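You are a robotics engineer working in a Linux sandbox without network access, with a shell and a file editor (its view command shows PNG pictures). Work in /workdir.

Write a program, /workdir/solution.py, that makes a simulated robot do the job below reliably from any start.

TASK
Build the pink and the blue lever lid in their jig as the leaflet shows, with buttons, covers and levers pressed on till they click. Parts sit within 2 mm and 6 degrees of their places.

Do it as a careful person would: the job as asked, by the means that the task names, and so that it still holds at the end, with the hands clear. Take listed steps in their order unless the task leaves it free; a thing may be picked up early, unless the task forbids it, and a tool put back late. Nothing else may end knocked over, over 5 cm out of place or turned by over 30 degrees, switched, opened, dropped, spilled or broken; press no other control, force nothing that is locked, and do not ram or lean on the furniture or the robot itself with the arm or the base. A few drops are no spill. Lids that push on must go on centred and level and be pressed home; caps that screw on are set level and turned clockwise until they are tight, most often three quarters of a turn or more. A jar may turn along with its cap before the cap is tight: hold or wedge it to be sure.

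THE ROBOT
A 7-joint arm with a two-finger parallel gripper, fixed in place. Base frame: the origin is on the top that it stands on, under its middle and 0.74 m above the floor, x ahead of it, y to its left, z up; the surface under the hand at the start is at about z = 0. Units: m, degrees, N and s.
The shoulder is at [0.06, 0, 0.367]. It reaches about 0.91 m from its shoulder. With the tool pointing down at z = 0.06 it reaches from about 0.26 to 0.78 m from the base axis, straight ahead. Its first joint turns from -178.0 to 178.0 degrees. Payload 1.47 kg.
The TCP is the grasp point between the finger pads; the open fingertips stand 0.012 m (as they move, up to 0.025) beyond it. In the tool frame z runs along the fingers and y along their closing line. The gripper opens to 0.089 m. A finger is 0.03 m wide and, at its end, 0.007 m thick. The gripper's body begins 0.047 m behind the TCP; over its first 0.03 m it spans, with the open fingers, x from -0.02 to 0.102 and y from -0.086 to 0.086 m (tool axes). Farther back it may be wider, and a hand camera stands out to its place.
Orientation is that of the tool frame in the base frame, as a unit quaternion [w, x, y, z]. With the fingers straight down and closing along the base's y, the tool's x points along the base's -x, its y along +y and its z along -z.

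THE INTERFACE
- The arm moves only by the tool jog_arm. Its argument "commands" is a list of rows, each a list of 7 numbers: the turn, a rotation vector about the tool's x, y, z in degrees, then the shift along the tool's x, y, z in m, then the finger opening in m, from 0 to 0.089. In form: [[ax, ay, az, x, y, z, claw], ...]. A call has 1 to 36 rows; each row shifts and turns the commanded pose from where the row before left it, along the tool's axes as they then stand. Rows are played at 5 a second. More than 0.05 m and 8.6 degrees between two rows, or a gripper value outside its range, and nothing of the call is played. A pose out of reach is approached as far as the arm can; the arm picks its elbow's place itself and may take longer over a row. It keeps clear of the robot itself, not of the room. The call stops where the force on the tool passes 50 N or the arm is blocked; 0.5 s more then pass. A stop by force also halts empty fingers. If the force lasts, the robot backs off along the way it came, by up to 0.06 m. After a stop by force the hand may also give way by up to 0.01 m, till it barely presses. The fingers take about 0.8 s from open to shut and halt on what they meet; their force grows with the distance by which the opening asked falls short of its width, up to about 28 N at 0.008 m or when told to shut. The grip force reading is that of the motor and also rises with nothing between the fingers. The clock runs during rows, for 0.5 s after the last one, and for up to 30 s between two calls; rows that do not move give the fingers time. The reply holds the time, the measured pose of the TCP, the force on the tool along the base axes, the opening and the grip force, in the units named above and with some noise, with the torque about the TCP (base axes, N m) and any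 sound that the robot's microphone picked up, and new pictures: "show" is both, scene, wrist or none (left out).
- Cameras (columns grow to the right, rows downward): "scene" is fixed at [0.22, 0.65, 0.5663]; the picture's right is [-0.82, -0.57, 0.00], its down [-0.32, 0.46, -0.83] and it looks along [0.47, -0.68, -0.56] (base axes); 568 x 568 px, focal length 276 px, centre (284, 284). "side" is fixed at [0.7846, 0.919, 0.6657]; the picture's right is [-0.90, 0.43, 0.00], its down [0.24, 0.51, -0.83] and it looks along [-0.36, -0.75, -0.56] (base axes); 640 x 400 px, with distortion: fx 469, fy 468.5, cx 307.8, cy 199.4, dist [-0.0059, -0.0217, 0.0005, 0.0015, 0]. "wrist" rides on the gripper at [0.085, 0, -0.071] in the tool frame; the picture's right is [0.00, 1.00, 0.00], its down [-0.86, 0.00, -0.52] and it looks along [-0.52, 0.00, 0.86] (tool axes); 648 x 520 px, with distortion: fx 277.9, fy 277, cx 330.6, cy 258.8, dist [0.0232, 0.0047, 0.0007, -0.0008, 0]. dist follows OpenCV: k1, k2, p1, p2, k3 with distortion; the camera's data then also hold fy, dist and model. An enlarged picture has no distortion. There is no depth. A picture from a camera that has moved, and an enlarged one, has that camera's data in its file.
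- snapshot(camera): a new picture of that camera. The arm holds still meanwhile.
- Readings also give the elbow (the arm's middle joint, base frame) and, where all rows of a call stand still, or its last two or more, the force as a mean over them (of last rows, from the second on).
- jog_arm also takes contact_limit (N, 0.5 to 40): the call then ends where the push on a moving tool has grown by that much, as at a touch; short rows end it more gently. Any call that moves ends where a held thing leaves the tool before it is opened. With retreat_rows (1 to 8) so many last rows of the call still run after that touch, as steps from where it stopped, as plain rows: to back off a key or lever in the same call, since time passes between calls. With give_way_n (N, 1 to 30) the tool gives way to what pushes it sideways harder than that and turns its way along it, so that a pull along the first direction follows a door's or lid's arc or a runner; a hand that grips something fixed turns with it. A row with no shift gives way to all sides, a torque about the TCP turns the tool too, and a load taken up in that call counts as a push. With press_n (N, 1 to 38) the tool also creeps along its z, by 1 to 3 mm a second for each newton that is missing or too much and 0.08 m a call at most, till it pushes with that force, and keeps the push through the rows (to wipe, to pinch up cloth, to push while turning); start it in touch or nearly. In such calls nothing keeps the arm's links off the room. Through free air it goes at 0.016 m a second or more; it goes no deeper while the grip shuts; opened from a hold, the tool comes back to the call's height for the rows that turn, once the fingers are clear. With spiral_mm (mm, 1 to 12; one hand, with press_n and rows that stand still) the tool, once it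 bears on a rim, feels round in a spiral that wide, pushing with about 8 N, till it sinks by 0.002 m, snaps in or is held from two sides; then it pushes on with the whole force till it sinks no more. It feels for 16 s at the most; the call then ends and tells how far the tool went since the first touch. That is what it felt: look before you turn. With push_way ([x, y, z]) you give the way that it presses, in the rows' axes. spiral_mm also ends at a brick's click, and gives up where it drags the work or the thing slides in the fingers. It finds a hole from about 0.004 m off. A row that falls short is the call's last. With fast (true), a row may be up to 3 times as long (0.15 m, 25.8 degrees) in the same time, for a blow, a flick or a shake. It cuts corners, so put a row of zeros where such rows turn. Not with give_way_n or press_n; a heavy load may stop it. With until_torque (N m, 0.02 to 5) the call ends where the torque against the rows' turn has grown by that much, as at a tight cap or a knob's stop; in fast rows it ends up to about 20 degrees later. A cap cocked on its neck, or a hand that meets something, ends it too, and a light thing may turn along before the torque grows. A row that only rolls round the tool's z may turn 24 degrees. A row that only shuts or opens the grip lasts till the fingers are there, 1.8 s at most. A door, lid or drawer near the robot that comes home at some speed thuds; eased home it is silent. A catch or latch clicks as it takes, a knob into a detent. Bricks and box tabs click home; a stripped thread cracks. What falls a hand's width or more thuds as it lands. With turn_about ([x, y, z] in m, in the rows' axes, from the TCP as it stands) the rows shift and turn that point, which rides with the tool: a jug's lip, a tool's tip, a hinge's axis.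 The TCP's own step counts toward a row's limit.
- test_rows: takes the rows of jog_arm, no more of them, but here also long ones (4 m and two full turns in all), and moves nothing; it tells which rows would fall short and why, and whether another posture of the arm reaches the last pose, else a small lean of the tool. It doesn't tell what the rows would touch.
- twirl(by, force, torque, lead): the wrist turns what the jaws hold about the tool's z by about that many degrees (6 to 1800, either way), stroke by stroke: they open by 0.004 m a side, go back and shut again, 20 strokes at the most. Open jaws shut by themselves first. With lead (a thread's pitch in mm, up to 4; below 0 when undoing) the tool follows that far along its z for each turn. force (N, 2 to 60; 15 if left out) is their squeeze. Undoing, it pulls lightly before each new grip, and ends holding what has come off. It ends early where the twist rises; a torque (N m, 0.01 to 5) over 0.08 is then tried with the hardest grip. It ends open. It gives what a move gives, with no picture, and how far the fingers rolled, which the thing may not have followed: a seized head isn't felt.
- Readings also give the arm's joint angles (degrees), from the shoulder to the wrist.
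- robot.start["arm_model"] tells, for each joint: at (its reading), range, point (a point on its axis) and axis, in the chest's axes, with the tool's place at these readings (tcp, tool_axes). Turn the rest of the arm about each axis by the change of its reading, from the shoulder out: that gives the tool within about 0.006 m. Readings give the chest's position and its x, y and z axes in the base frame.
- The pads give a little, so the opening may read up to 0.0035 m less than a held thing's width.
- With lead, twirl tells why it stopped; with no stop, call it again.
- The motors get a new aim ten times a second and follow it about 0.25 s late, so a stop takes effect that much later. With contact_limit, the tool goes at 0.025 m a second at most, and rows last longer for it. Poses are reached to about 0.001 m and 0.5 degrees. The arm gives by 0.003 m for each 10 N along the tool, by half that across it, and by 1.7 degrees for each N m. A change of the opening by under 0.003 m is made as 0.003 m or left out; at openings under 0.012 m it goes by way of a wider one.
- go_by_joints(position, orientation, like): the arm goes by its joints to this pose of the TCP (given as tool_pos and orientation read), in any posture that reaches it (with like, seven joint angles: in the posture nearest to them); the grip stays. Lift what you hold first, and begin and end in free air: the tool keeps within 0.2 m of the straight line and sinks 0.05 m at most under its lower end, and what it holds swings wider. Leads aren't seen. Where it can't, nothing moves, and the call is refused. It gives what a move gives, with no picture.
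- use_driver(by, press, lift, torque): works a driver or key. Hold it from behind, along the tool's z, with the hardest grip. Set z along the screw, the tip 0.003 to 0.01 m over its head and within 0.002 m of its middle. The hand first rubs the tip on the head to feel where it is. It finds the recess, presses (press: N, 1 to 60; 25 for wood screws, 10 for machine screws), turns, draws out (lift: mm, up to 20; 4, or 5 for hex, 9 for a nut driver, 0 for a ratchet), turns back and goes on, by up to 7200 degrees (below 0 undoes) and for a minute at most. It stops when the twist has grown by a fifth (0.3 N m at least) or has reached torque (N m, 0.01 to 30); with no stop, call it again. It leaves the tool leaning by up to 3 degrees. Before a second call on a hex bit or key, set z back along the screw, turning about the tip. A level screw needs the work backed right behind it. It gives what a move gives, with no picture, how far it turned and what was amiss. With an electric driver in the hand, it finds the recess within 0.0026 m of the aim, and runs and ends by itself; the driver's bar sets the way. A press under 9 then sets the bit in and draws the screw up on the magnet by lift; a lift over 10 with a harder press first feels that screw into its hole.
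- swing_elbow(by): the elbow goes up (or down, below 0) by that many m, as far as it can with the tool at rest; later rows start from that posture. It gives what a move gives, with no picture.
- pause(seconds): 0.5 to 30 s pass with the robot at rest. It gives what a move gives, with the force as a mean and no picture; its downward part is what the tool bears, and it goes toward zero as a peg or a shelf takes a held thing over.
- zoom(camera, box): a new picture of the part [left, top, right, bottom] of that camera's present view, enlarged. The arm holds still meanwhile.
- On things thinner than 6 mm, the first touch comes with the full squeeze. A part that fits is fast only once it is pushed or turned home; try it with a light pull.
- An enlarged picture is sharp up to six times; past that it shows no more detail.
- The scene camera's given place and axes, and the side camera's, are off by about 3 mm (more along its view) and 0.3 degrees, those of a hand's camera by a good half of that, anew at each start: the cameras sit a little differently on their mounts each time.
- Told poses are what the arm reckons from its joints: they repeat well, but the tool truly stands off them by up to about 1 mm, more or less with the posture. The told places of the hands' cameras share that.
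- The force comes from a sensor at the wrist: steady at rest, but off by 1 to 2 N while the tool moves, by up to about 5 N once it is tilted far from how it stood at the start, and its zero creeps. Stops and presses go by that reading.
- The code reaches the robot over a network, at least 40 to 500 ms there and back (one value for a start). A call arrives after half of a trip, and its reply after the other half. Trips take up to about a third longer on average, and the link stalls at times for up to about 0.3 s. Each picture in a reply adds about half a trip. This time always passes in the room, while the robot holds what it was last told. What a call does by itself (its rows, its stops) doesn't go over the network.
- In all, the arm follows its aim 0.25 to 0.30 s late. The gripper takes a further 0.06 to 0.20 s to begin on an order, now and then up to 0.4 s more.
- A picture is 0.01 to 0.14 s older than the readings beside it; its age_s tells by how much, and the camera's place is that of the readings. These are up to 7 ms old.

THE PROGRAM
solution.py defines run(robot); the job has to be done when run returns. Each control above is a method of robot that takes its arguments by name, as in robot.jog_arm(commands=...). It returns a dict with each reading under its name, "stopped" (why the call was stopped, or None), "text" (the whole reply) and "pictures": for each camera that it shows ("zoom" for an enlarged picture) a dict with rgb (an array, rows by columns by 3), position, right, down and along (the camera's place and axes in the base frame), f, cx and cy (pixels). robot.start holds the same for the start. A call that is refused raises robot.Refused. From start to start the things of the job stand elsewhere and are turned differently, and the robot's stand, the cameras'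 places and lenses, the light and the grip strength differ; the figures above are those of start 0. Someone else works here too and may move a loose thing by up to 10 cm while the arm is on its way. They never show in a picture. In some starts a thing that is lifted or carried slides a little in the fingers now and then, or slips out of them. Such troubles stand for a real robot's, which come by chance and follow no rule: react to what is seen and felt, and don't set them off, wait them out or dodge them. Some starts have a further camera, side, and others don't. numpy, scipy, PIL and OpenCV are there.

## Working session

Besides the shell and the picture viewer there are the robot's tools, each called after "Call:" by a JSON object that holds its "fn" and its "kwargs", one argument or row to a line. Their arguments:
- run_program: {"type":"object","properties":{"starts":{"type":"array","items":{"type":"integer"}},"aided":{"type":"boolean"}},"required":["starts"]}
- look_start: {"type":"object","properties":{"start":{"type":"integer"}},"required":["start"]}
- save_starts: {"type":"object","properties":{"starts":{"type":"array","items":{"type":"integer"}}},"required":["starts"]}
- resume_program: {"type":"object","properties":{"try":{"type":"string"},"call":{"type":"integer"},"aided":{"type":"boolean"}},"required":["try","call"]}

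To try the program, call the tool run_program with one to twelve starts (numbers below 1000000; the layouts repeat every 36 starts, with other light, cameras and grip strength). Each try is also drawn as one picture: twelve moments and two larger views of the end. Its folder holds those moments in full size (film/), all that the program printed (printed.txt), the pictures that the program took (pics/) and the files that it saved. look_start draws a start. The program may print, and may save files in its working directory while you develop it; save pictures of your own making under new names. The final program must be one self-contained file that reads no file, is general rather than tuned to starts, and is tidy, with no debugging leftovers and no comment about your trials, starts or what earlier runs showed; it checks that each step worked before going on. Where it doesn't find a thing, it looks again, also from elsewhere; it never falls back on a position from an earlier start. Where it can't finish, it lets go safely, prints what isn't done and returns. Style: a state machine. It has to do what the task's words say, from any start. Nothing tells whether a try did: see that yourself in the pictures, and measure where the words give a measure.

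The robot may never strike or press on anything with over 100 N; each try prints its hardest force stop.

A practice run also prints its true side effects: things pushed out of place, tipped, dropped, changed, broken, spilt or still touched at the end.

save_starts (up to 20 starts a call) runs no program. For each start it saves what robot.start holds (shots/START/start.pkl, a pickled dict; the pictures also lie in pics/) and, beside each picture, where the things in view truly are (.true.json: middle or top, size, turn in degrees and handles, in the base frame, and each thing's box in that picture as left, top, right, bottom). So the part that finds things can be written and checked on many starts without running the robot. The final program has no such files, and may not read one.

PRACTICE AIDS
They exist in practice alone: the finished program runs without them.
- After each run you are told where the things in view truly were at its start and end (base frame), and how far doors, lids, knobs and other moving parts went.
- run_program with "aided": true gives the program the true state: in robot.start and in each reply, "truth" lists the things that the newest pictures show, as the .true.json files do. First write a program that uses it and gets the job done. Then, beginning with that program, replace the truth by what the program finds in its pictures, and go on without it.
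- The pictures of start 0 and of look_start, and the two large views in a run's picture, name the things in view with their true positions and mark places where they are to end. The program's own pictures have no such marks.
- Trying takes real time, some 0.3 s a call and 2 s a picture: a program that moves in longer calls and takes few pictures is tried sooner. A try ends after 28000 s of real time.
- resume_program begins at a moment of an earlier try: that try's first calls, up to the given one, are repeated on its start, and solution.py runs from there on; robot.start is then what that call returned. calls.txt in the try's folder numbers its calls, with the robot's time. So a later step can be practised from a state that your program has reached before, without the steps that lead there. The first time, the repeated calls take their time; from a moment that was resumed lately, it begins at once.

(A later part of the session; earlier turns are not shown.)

```bash
cd /workdir && ls . dev runs shots && cat dev/lib1.py && cat dev/lib0.py
```

```text
.:
dev
pics
runs
shots
solution.py
start0

dev:
lib0.py
lib1.py
meas.py
mont.py
truth.py

runs:
002_start0
003_start0
004_start0
005_start0
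006_start0
007_start0
008_start0
009_start0
010_start2

shots:
0
1
10
11
12
13
14
15
16
17
2
3
4
5
6
7
8
9
import numpy as np, pickle
from scipy.spatial.transform import Rotation as Ro
np.set_printoptions(precision=4,suppress=True,linewidth=200)
def quatR(q): return Ro.from_quat([q[1],q[2],q[3],q[0]]).as_matrix()
def rot(ax,d): return Ro.from_euler(ax,d,degrees=True).as_matrix()
def down(yaw,lean=0.0): return rot('z',yaw)@rot('y',180-lean)
def split(p,R):
    az=np.degrees(np.arctan2(p[1],p[0]-.06)); L=rot('z',-az)@R
    c=np.cross([0,0,-1],L[:,2]); s=np.linalg.norm(c); t=c*np.arctan2(s,-L[2,2])/max(s,1e-9)
    M=rot('x',180)@Ro.from_rotvec(-t).as_matrix()@L
    return np.array([az,np.hypot(p[0]-.06,p[1]),p[2],t[0],t[1],np.degrees(np.arctan2(M[1,0],M[0,0]))])
def join(c):
    a=np.radians(c[0]); return np.array([.06+c[1]*np.cos(a),c[1]*np.sin(a),c[2]]),rot('z',c[0])@Ro.from_rotvec([c[3],c[4],0]).as_matrix()@rot('x',180)@rot('z',c[5])
class Arm:
    def __init__(s,robot):
        s.robot=robot; s.take(robot.start); s.sync(); s.grip=min(.089,round(s.r['finger_gap'],3))
    def take(s,r):
        s.r=r; s.p=np.array(r['tool_pos']); s.R=quatR(r['orientation']); return r
    def sync(s): s.ap,s.aR=s.p.copy(),s.R.copy()
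    def play(s,poses,**kw):
        rows=[]
        for p,R in poses:
            rows.append([*map(float,np.degrees(Ro.from_matrix(s.aR.T@R).as_rotvec())),*map(float,s.aR.T@(p-s.ap)),float(s.grip)]); s.ap,s.aR=np.array(p,float),R
        for i in range(0,len(rows),36):
            r=s.take(s.robot.jog_arm(commands=rows[i:i+36],**kw))
            if r['stopped']: break
        extra=[l for l in r['text'].split('\n') if l.split(':')[0] not in ('time','tool_pos','orientation','wrist_force','ft_torque','finger_gap','gripper_force','joint angles','elbow','chest position','chest axes',"joints allow a turn about the tool's z of")]
        print('t%.0f'%r['time'],s.p,'err',((s.p-s.ap)*1000).round(1),'F',r['wrist_force'],'gap',r['finger_gap'],r['gripper_force'],np.round(r['joint angles']).astype(int),extra or '')
        if r['stopped'] or 'press_n' in kw or np.linalg.norm(s.p-s.ap)>.004: s.sync()
        return r
    def line(s,p,R=None,step=.04,grip=None,**kw):
        if grip is not None: s.grip=grip
        if R is None: R=s.aR
        p=np.array(p,float); rv=Ro.from_matrix(s.aR.T@R).as_rotvec()
        n=int(max(1,np.ceil(np.linalg.norm(p-s.ap)/step),np.ceil(np.degrees(np.linalg.norm(rv))/8)))
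        return s.play([(s.ap+(p-s.ap)*k/n,s.aR@Ro.from_rotvec(rv*k/n).as_matrix()) for k in range(1,n+1)],**kw)
    def by(s,d,**kw): return s.line(s.ap+d,**kw)
    def z(s,z,**kw): return s.line([s.ap[0],s.ap[1],z],**kw)
    def arc(s,p,R,grip=None,**kw):
        if grip is not None: s.grip=grip
        a,b=split(s.ap,s.aR),split(np.array(p),R); n=1
        while True:
            P=[join(a+(b-a)*k/n) for k in range(n+1)]
            if all(np.linalg.norm(u[0]-v[0])<.045 and Ro.from_matrix(u[1].T@v[1]).magnitude()<np.radians(8) for u,v in zip(P,P[1:])): break
            n+=1
        return s.play(P[1:],**kw)
    def hop(s,p,R,h=.1,**kw):
        if s.ap[2]<h-.002: s.z(h)
        s.arc([p[0],p[1],max(h,p[2])],R,**kw)
        if p[2]<h: s.line(p)
    def shut(s,g): s.grip=g; return s.play([(s.ap,s.aR)])
    def joints(s,p,R,like):
        x=Ro.from_matrix(R).as_quat()
        r=s.take(s.robot.go_by_joints(position=list(map(float,p)),orientation=[float(x[3]),*map(float,x[:3])],like=list(map(float,like)))); s.ap,s.aR=np.array(p,float),R; print('joints',s.p,r['joint angles']); return r
    def zoom_at(s,P,half):
        pos=s.p+s.R@[0.085,0,-0.071]; ax=s.R@np.array([[0,1,0],[-0.856,0,-0.517],[-0.517,0,0.856]]).T
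        v=ax.T@(np.array(P)-pos); u=[330.6+278*v[0]/v[2],258.8+277*v[1]/v[2]]
        return s.robot.zoom(camera='wrist',box=[int(u[0]-half*1.246),int(u[1]-half),int(u[0]+half*1.246),int(u[1]+half)])
    def zoom_fixed(s,cam,P,half):
        pic=s.robot.start['pictures'][cam] if cam in s.robot.start['pictures'] else SCENE
        u=proj(pic,P); h,w=pic['rgb'].shape[:2]; return s.robot.zoom(camera=cam,box=[int(u[0]-half*w/h),int(u[1]-half),int(u[0]+half*w/h),int(u[1]+half)])
    def settle(s,p,tol=.0003,n=8):
        for k in range(n):
            e=np.array(p)-s.p; e[2]=0
            if np.linalg.norm(e)<tol: break
            s.by(e*.7)
SCENE=dict(position=np.array([0.22,0.65,0.5663]),right=[-0.8212,-0.5706,0.0],down=[-0.3215,0.4627,-0.8261],along=[0.4714,-0.6784,-0.5635],f=276.5,cx=284,cy=284,rgb=np.zeros((568,568)))
def proj(pic,P):
    v=np.array([pic['right'],pic['down'],pic['along']])@(np.array(P)-pic['position']); return np.array([pic['cx'],pic['cy']])+pic['f']*v[:2]/v[2]
def tip(g): return .012+.055*(np.sqrt(1-(.6448-(.089-g)/.11)**2)-.7644)
def pick(a,P,yaw,tz,w,op=None,h=.11):
    a.hop([P[0],P[1],tz+tip(w)],down(yaw),grip=op or min(.089,w+.025),h=h); a.settle([P[0],P[1],0]); a.shut(0); a.shut(0)
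    off=np.array([P[0],P[1],0])-a.p; off=a.R.T@off; off[1]=0; a.z(h); return off
import numpy as np, pickle
from scipy.spatial.transform import Rotation as Ro
np.set_printoptions(precision=4,suppress=True,linewidth=200)
def quatR(q): return Ro.from_quat([q[1],q[2],q[3],q[0]]).as_matrix()
def down(yaw,lean=0.0):
    """yaw: heading in which the camera looks (tool -x); lean>0 tips the fingers toward that heading"""
    return Ro.from_euler('z',yaw,degrees=True).as_matrix()@Ro.from_euler('y',180-lean,degrees=True).as_matrix()
class Arm:
    def __init__(s,robot):
        s.robot=robot; s.take(robot.start); s.grip=0.089 if s.r['finger_gap']>0.085 else s.r['finger_gap']
    def take(s,r):
        s.r=r; s.p=np.array(r['tool_pos']); s.R=quatR(r['orientation']); return r
    def rows(s,p,R,step=0.045,ang=8.0,grip=None):
        if grip is not None: s.grip=grip
        rv=Ro.from_matrix(s.R.T@R).as_rotvec(); d=np.array(p)-s.p
        n=int(max(1,np.ceil(np.linalg.norm(d)/step),np.ceil(np.degrees(np.linalg.norm(rv))/ang)))
        out=[]
        for k in range(n):
            Rk=s.R@Ro.from_rotvec(rv*k/n).as_matrix()
            out.append([*map(float,np.degrees(rv/n)),*map(float,Rk.T@d/n),float(s.grip)])
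        return out
    def go(s,p,R=None,step=0.045,grip=None,**kw):
        if R is None: R=s.R
        rows=s.rows(p,R,step,grip=grip)
        for i in range(0,len(rows),36): r=s.take(s.robot.jog_arm(commands=rows[i:i+36],**kw))
        print('go',np.array(p),'err',(s.p-p)*1000,np.degrees(Ro.from_matrix(s.R@R.T).as_rotvec()).round(2),'F',r['wrist_force'],'gap',r['finger_gap'],r['gripper_force'],'q',r['joint angles'],r['stopped'],'t',r['time'])
        return r
    def zoom_at(s,cam,P,half):
        """zoom of the wrist camera round base point P"""
        pos=s.p+s.R@[0.085,0,-0.071]; ax=s.R@np.array([[0,1,0],[-0.856,0,-0.517],[-0.517,0,0.856]]).T
        v=ax.T@(np.array(P)-pos); u=[330.6+278*v[0]/v[2],258.8+277*v[1]/v[2]]
        return s.robot.zoom(camera=cam,box=[int(u[0]-half*1.246),int(u[1]-half),int(u[0]+half*1.246),int(u[1]+half)])
PT=np.array([[.06,0,0],[.06,0,0],[.06,0,.293],[.1125,0,.293],[.035,0,.6356],[.035,0,.6356],[-.041,0,.7326]])+[0,0,.367]
AX=np.array([[0,0,1],[0,1,0],[0,0,1],[0,1,0],[0,0,1],[0,1,0],[0,0,1.]])
LO=np.array([-175,-116,-175,-3,-175,-95,-175.]);HI=np.array([175,118,175,181,175,178,175.])
def fk(q):
    R=np.eye(3);t=np.zeros(3);P=[];A=[]
    for k in range(7):
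        P.append(R@PT[k]+t);A.append(R@AX[k])
        M=Ro.from_rotvec(AX[k]*np.radians(q[k])).as_matrix(); t=t+R@(PT[k]-M@PT[k]); R=R@M
    return R@[-.041,0,.8824+.367]+t,R@np.diag([-1,-1,1.]),np.array(P),np.array(A)
def ik(p,R):
    from scipy.optimize import least_squares
    az=np.degrees(np.arctan2(p[1],p[0]-.06)); yaw=np.degrees(np.arctan2(-R[1,0],-R[0,0]))
    q0=np.array([az,20,0,110,0,50,np.clip((az-yaw)%360-180,-170,170)])
    def f(q):
        a,b,_,_=fk(q); return np.r_[(a-p)*1000,Ro.from_matrix(b@R.T).as_rotvec()*300,q[2]*.001]
    r=least_squares(f,q0,bounds=(LO,HI)); return r.x,r.cost
def jgo(a,p,R):
    q,c=ik(np.array(p),R); x=Ro.from_matrix(R).as_quat()
    r=a.take(a.robot.go_by_joints(position=list(map(float,p)),orientation=[float(x[3]),*map(float,x[:3])],like=list(map(float,q))))
    print('jgo',np.array(p),q.round(1),round(c,3),'err',(a.p-p)*1000,np.degrees(Ro.from_matrix(a.R@R.T).as_rotvec()).round(2),r['joint angles'],r['stopped'],r['time'])
    return r
def proj(pic,P):
    v=np.array([pic['right'],pic['down'],pic['along']])@(np.array(P)-pic['position']); return np.array([pic['cx'],pic['cy']])+pic['f']*v[:2]/v[2]
```

```bash
cd /workdir && cat dev/meas.py dev/truth.py dev/mont.py; ls shots/0 shots/0/pics; ls runs/009_start0 runs/009_start0/pics | head -80
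```

```text
import json,cv2,numpy as np
from scipy.spatial.transform import Rotation as Ro
from scipy.optimize import least_squares
from scipy.ndimage import map_coordinates
np.set_printoptions(precision=2,suppress=True,linewidth=200)
class V:
    def __init__(s,f):
        j=json.load(open(f.replace('.png','.json'))); s.j=j; s.im=cv2.imread(f); s.F=cv2.GaussianBlur(s.im.astype(np.float32),(0,0),0.8)
        R=np.array([j['right'],j['down'],j['along']]); u,_,vt=np.linalg.svd(R); s.R0=s.R=u@vt; s.C0=s.C=np.array(j['position'])*1000; s.f=j['f']; s.c=np.array([j['cx'],j['cy']])-0.5
    def cal(s,k):
        s.C=s.C0+s.R0.T@k[:3]; s.R=Ro.from_rotvec(np.radians(k[3:6])).as_matrix()@s.R0
    def pr(s,P):
        v=(np.asarray(P)-s.C)@s.R.T; return s.c+s.f*v[...,:2]/v[...,2:]
    def ray(s,u): 
        d=np.r_[(np.array(u)-s.c)/s.f,1]@s.R; return d/np.linalg.norm(d)
    def hit(s,u,z): d=s.ray(u); return s.C+d*(z-s.C[2])/d[2]
    def search(s,u,n,rng):
        t=np.arange(-rng-1,rng+1.01,0.5); X=u[:,None]+n[:,None]*t[:,None]
        S=np.stack([map_coordinates(s.F[...,c],[X[...,1],X[...,0]],order=1,mode='nearest') for c in range(3)],-1)
        g=np.linalg.norm(S[:,2:]-S[:,:-2],axis=-1); tt=t[1:-1]; gw=g*np.exp(-(tt/rng)**2*.7)
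        k=np.clip(gw.argmax(1),1,len(tt)-2); i=np.arange(len(u)); a,b,c=g[i,k-1],g[i,k],g[i,k+1]
        d=np.clip(0.5*(a-c)/np.minimum(a-2*b+c,-1e-6),-1,1)
        ok=(b>2.5)&(u[:,0]>3)&(u[:,1]>3)&(u[:,0]<s.im.shape[1]-3)&(u[:,1]<s.im.shape[0]-3)
        return tt[k]+d*.5,ok
def circ(v,c,r,z,side='all',n=60,span=75):
    a0=np.arctan2(v.C[1]-c[1],v.C[0]-c[0])
    a={'all':np.linspace(0,2*np.pi,n,endpoint=False),'near':a0+np.radians(np.linspace(-span,span,n//2)),'far':a0+np.pi+np.radians(np.linspace(-span,span,n//2))}[side]
    return np.c_[c[0]+r*np.cos(a),c[1]+r*np.sin(a),z+0*a],np.c_[-np.sin(a),np.cos(a),0*a]
def seg(a,b,n=12,m=0.1):
    a=np.array(a,float);b=np.array(b,float); t=np.linspace(m,1-m,n)[:,None]; return a+(b-a)*t,np.tile((b-a)/np.linalg.norm(b-a),(n,1))
def fit(model,x0,rngs=(12,8,5,3,2,2),prior=None):
    """model(x)-> list of (view,P,T)"""
    x=np.array(x0,float)
    for rng in rngs:
        obs=[]
        for v,P,T in model(x):
            u=v.pr(P); t=v.pr(P+T*.01)-u; t/=np.linalg.norm(t,axis=1)[:,None]; n=np.c_[-t[:,1],t[:,0]]
            d,ok=v.search(u,n,rng); obs.append((u+n*d[:,None],n,ok))
        def res(x):
            r=[((v.pr(P)-o[0])*o[1]).sum(1)[o[2]] for (v,P,T),o in zip(model(x),obs)]
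            return np.concatenate(r+([prior(x)] if prior else []))
        s=least_squares(res,x,loss='cauchy',f_scale=max(.4,rng/4)); x=s.x
    print('med res',np.median(abs(s.fun)).round(3),'n',len(s.fun)); return x
def draw(items,out='/tmp/a.png',cols=3,sc=1.0):
    vs=[]
    for v,P,T in items:
        if v not in vs: vs.append(v); v.d=cv2.resize(v.im,None,fx=sc,fy=sc,interpolation=cv2.INTER_AREA if sc<1 else cv2.INTER_CUBIC)
        for u in v.pr(P): cv2.circle(v.d,tuple(int(a) for a in ((u+.5)*sc-.5)*16),14,(0,255,0),-1,cv2.LINE_AA,4)
    ims=[v.d for v in vs]
    while len(ims)%min(cols,len(ims)): ims.append(0*ims[0])
    cols=min(cols,len(ims))
    cv2.imwrite(out,np.vstack([np.hstack(ims[i:i+cols]) for i in range(0,len(ims),cols)]))
def energy(v,c,rs,zs,side='all',span=75):
    E=np.zeros((len(zs),len(rs)))
    for i,z in enumerate(zs):
        for j,r in enumerate(rs):
            P,T=circ(v,c,r,z,side,120,span); u=v.pr(P); t=v.pr(P+T*.01)-u; t/=np.linalg.norm(t,axis=1)[:,None]; n=np.c_[-t[:,1],t[:,0]]*.7
            g=[map_coordinates(v.F[...,k],(u+n).T[::-1],order=1,mode='nearest')-map_coordinates(v.F[...,k],(u-n).T[::-1],order=1,mode='nearest') for k in range(3)]
            E[i,j]=np.mean(np.sqrt(np.linalg.norm(g,axis=0)))**2
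    return E
import json,glob,numpy as np
def things(i):
    out=[]
    for f in sorted(glob.glob(f'/workdir/shots/{i}/pics/*.true.json')):
        for t in json.load(open(f))['things']:
            if not any(o['name']==t['name'] and np.linalg.norm(np.array(o['centre'])-t['centre'])<0.004 for o in out): out.append(t)
    return out
import sys
from PIL import Image, ImageDraw
def mont(files,cols=3,w=None,out='/tmp/a.png',lab=True):
    ims=[Image.open(f).convert('RGB') for f in files]
    w=w or max(i.width for i in ims)
    ims=[i.resize((w,int(i.height*w/i.width)),Image.LANCZOS) for i in ims]
    h=max(i.height for i in ims)
    W=Image.new('RGB',(w*min(cols,len(ims)),h*((len(ims)+cols-1)//cols)))
    for k,(m,f) in enumerate(zip(ims,files)):
        if lab: ImageDraw.Draw(m).text((3,3),'/'.join(f.split('/')[-3::2]),fill=(255,255,0))
        W.paste(m,((k%cols)*w,(k//cols)*h))
    W.save(out)
if __name__=='__main__': mont(sys.argv[3:],int(sys.argv[1]),int(sys.argv[2]))
shots/0:
pics
start.pkl

shots/0/pics:
000_scene.json
000_scene.png
000_scene.true.json
000_side.json
000_side.png
000_side.true.json
000_wrist.json
000_wrist.png
000_wrist.true.json
runs/009_start0:
calls.txt
film
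film.png
pics
printed.txt
solution.py

runs/009_start0/pics:
127_zoom.json
127_zoom.png
140_zoom.json
140_zoom.png
141_zoom.json
141_zoom.png
170_zoom.json
170_zoom.png
180_zoom.json
180_zoom.png
181_zoom.json
181_zoom.png
184_zoom.json
184_zoom.png
201_zoom.json
201_zoom.png
```

View /workdir/start0/pics/000_side.png

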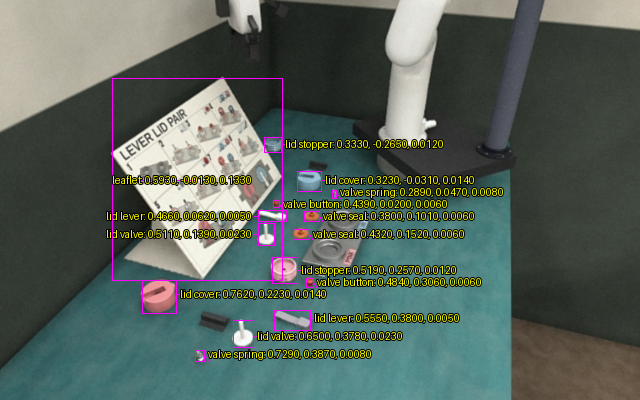

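```bash
cd /workdir && python3 dev/mont.py 4 480 runs/009_start0/pics/*.png && cat runs/009_start0/solution.py | tail -50; tail -20 runs/009_start0/printed.txt | cut -c1-250
```

```text
    def hop(s,p,R,h=.1,**kw):
        if s.ap[2]<h-.002: s.z(h)
        s.arc([p[0],p[1],max(h,p[2])],R,**kw)
        if p[2]<h: s.line(p)
    def shut(s,g): s.grip=g; return s.play([(s.ap,s.aR)])
    def joints(s,p,R,like):
        x=Ro.from_matrix(R).as_quat()
        r=s.take(s.robot.go_by_joints(position=list(map(float,p)),orientation=[float(x[3]),*map(float,x[:3])],like=list(map(float,like)))); s.ap,s.aR=np.array(p,float),R; print('joints',s.p,r['joint angles']); return r
    def zoom_at(s,P,half):
        pos=s.p+s.R@[0.085,0,-0.071]; ax=s.R@np.array([[0,1,0],[-0.856,0,-0.517],[-0.517,0,0.856]]).T
        v=ax.T@(np.array(P)-pos); u=[330.6+278*v[0]/v[2],258.8+277*v[1]/v[2]]
        return s.robot.zoom(camera='wrist',box=[int(u[0]-half*1.246),int(u[1]-half),int(u[0]+half*1.246),int(u[1]+half)])
    def zoom_fixed(s,cam,P,half):
        pic=s.robot.start['pictures'][cam] if cam in s.robot.start['pictures'] else SCENE
        u=proj(pic,P); h,w=pic['rgb'].shape[:2]; return s.robot.zoom(camera=cam,box=[int(u[0]-half*w/h),int(u[1]-half),int(u[0]+half*w/h),int(u[1]+half)])
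    def settle(s,p,tol=.0003,n=8):
        for k in range(n):
            e=np.array(p)-s.p; e[2]=0
            if np.linalg.norm(e)<tol: break
            s.by(e*.7)
SCENE=dict(position=np.array([0.22,0.65,0.5663]),right=[-0.8212,-0.5706,0.0],down=[-0.3215,0.4627,-0.8261],along=[0.4714,-0.6784,-0.5635],f=276.5,cx=284,cy=284,rgb=np.zeros((568,568)))
def proj(pic,P):
    v=np.array([pic['right'],pic['down'],pic['along']])@(np.array(P)-pic['position']); return np.array([pic['cx'],pic['cy']])+pic['f']*v[:2]/v[2]
def tip(g): return .012+.055*(np.sqrt(1-(.6448-(.089-g)/.11)**2)-.7644)
def pick(a,P,yaw,tz,w,op=None,h=.11):
    a.hop([P[0],P[1],tz+tip(w)],down(yaw),grip=op or min(.089,w+.025),h=h); a.settle([P[0],P[1],0]); a.shut(0); a.shut(0)
    off=np.array([P[0],P[1],0])-a.p; off=a.R.T@off; off[1]=0; a.z(h); return off
def run(robot):
    a=Arm(robot); N=np.array([.3333,.17,0])
    def put(off,yaw,z0,z1,lim=4,N=N):
        R=down(yaw); p=N-R@off
        a.hop([p[0],p[1],z0],R,h=.12); a.settle(p,n=4)
        print('DOWN'); a.z(z1,step=.003,contact_limit=lim)
    def press(n,rows=6,**kw):
        print('PRESS',n); r=a.play([(a.ap,a.aR)]*rows,press_n=n,**kw); return r
    def leave(g):
        a.shut(g); a.z(.12); a.zoom_at(N+[0,0,.05],80)
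    def thumb(yaw,z0,N=N):
        a.hop([N[0],N[1],z0],down(yaw),h=.12,grip=0); print('DOWN');a.z(z0-.02,step=.003,contact_limit=3)
        for n in (5,10,15,20,25,30,38):
            if 'heard' in press(n): break
        press(5)
        a.z(.12); a.zoom_at(N+[0,0,.05],80); a.zoom_fixed('scene',N+[0,0,.05],24)
    print('BUTTON'); off=pick(a,[.484,.3063],220,.002,.014); put(off,220,.089,.07)
    press(5); leave(.019); thumb(220,.096)
    print('COVER'); a.z(.12); off=pick(a,[.323,-.031],142,.010,.06,h=.12); put(off,135.08,.10,.06)
    press(5); leave(.08); thumb(225,.1)
    print('LEVER'); a.hop([.44,.088,.09],down(-44),grip=.04); a.zoom_at([.466,.062,.005],70)
    d=np.array([np.cos(np.radians(-44)),np.sin(np.radians(-44)),0])
    off=pick(a,np.array([.466,.062,0])-d*.030,-44,.0015,.018,h=.12); a.zoom_at(a.p+a.R@[-.01,0,.02],90)
PRESS 5
t188 [0.3341 0.1701 0.0899] err [-0.2 -0.1  0. ] F [-0.2, 0.9, 5.0] gap 0.0 21.9 [ 25   7   6 159  -2  14 -11] ['mean force: [-0.47, 0.65, 5.45]']
t189 [0.3329 0.1694 0.1177] err [-1.2 -0.7 -2.3] F [-0.5, 0.7, -0.3] gap 0.0 21.1 [ 25   0   7 160   0  20 -14] 
LEVER
t193 [0.4392 0.0877 0.0967] err [-0.8 -0.3 -3.3] F [-0.4, 0.8, -0.3] gap 0.04 0.2 [   2   14   10  146   -7   20 -118] 
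t194 [0.4396 0.0875 0.0874] err [-0.4 -0.5 -2.6] F [-0.5, 0.5, -0.1] gap 0.04 0.1 [   3   16    9  145   -8   19 -117] 
t195 [0.4389 0.087  0.1174] err [-1.1 -1.  -2.6] F [-0.3, 0.6, -0.6] gap 0.04 0.0 [   1   10   11  146   -5   24 -120] 
t196 [0.4436 0.0825 0.1172] err [-0.8 -0.3 -2.8] F [-0.3, 0.7, -0.4] gap 0.0429 0.1 [   0   11   11  145   -5   24 -120] 
t197 [0.4443 0.082  0.0239] err [-0.1 -0.8 -2.6] F [-1.0, 0.3, 1.7] gap 0.0429 0.1 [   5   29    4  142  -13    9 -114] 
t198 [0.4442 0.0835 0.0239] err [-0.3  0.1 -2.6] F [-0.3, 0.4, -0.3] gap 0.0429 0.0 [   5   29    4  142  -13    9 -114] 
t199 [0.445  0.0826 0.0237] err [ 0.3 -0.4 -2.8] F [-0.4, 0.2, -0.2] gap 0.0429 0.0 [   5   29    4  142  -13    9 -114] 
t200 [0.4436 0.0826 0.0239] err [-0.7 -0.5 -2.6] F [-0.4, 0.3, -0.5] gap 0.0429 0.1 [   5   29    4  142  -13    9 -114] 
t201 [0.4449 0.0827 0.0239] err [ 0.1 -0.6 -2.6] F [-0.4, 0.5, -0.5] gap 0.0429 0.1 [   5   29    4  142  -13    9 -114] 
t202 [0.4442 0.0836 0.0239] err [-0.3  0.2 -2.6] F [-0.4, 0.4, -0.5] gap 0.0429 0.0 [   5   29    4  142  -13    9 -114] 
t203 [0.4441 0.0818 0.0237] err [-0.5 -1.1 -2.8] F [-0.5, 0.4, -0.6] gap 0.0429 0.0 [   5   29    4  142  -13    9 -114] 
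t204 [0.4443 0.0834 0.0237] err [-0.6 -0.2 -2.8] F [-0.4, 0.5, -0.4] gap 0.0429 0.0 [   5   29    4  142  -13    9 -114] 
t204 [0.4444 0.0833 0.0238] err [-0.6  0.1 -2.7] F [-0.3, 0.3, -0.4] gap 0.0429 0.0 [   5   29    4  142  -13    9 -114] 
t206 [0.4449 0.0822 0.0252] err [-0.1 -1.  -1.3] F [-2.3, -0.1, 4.7] gap 0.0179 27.4 [   5   29    4  142  -13   10 -114] ['mean force: [-1.6, 0.06, 3.16]']
t207 [0.4449 0.0822 0.0252] err [-0.1 -1.  -1.3] F [-2.3, -0.1, 4.7] gap 0.0179 27.8 [   5   29    4  142  -13   10 -114] ['mean force: [-2.27, -0.17, 4.7]']
t208 [0.4436 0.0828 0.1175] err [-1.4 -0.4 -2.5] F [-0.5, 0.5, -0.6] gap 0.0179 28.2 [   1   11   10  145   -5   24 -120] 
```

View /tmp/a.png

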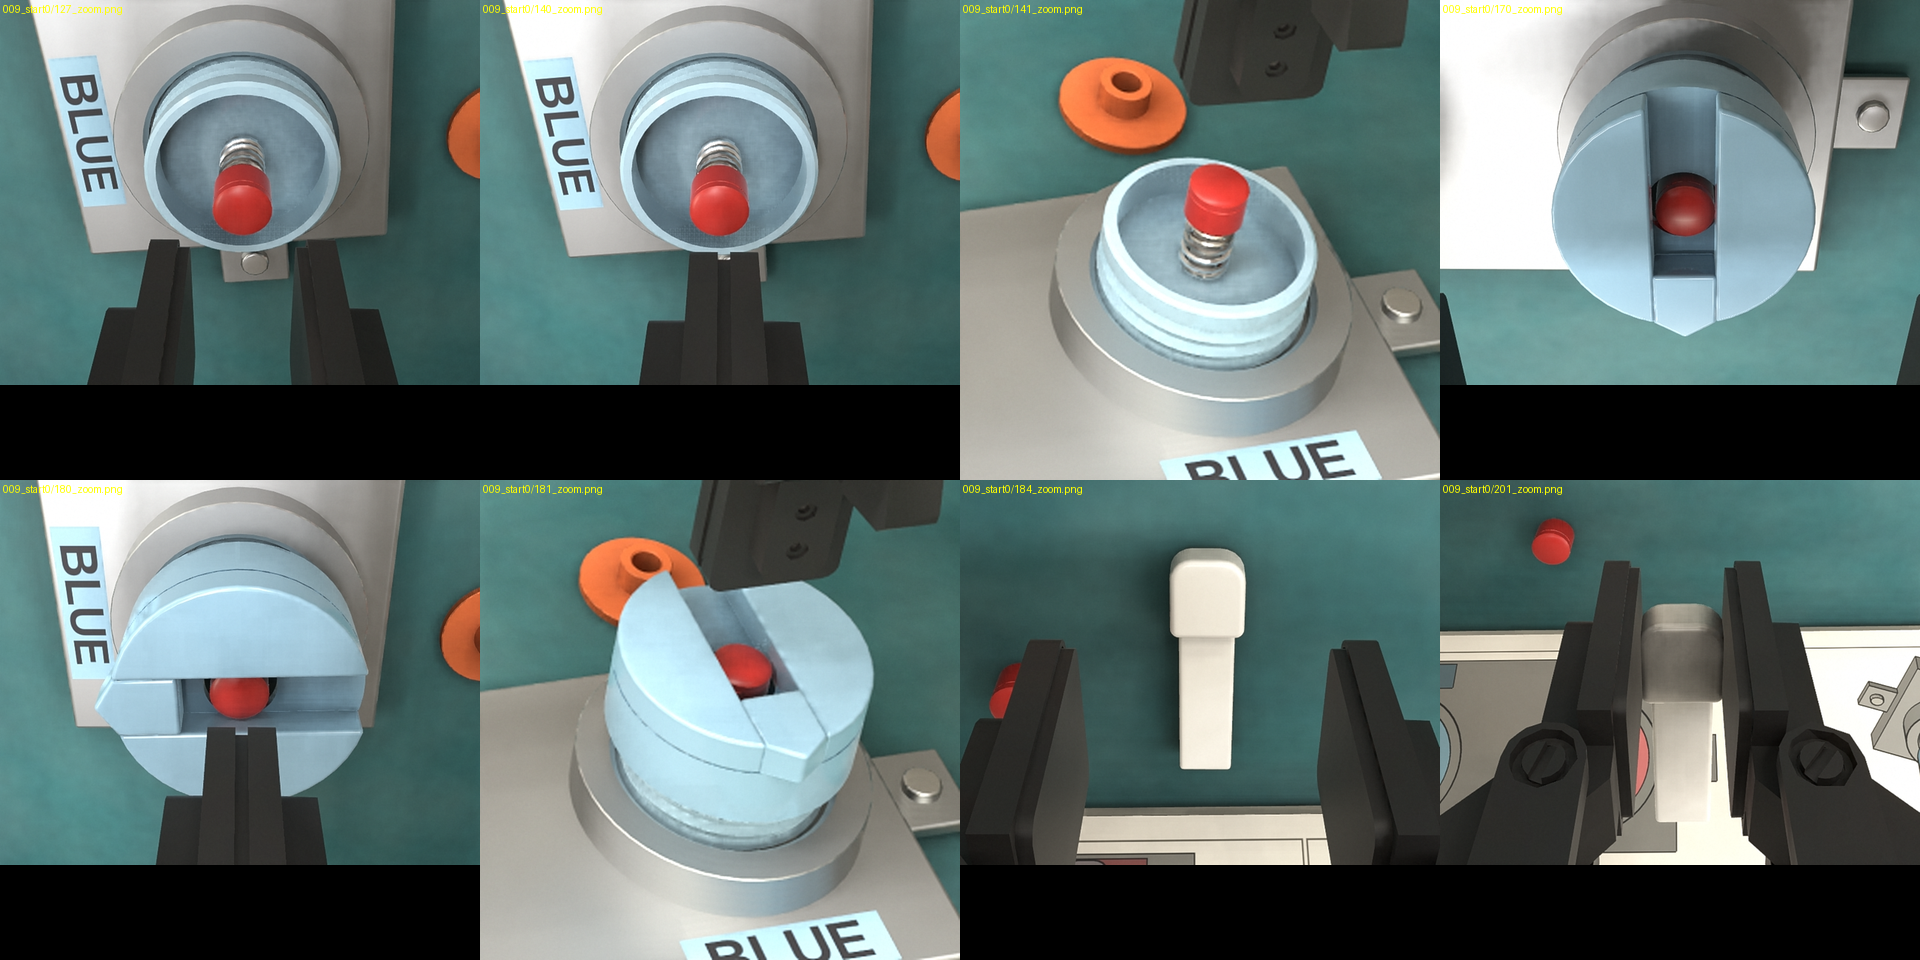

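```bash
cd /workdir && for d in runs/00[2-4]_start0; do echo $d; ls $d/pics | grep png | tr '\n' ' '; echo; done; ls pics | head; python3 dev/mont.py 6 300 runs/002_start0/pics/*.png runs/003_start0/pics/*.png
```

```text
runs/002_start0
000_scene.png 000_side.png 000_wrist.png 001_zoom.png 002_zoom.png 003_zoom.png 004_zoom.png 005_zoom.png 006_zoom.png 
runs/003_start0
000_scene.png 000_side.png 000_wrist.png 002_wrist.png 003_wrist.png 008_zoom.png 013_zoom.png 018_zoom.png 022_zoom.png 027_zoom.png 032_zoom.png 037_zoom.png 
runs/004_start0
000_scene.png 000_side.png 000_wrist.png 038_zoom.png 042_zoom.png 045_zoom.png 050_zoom.png 055_zoom.png 060_zoom.png 065_zoom.png 070_zoom.png 
```

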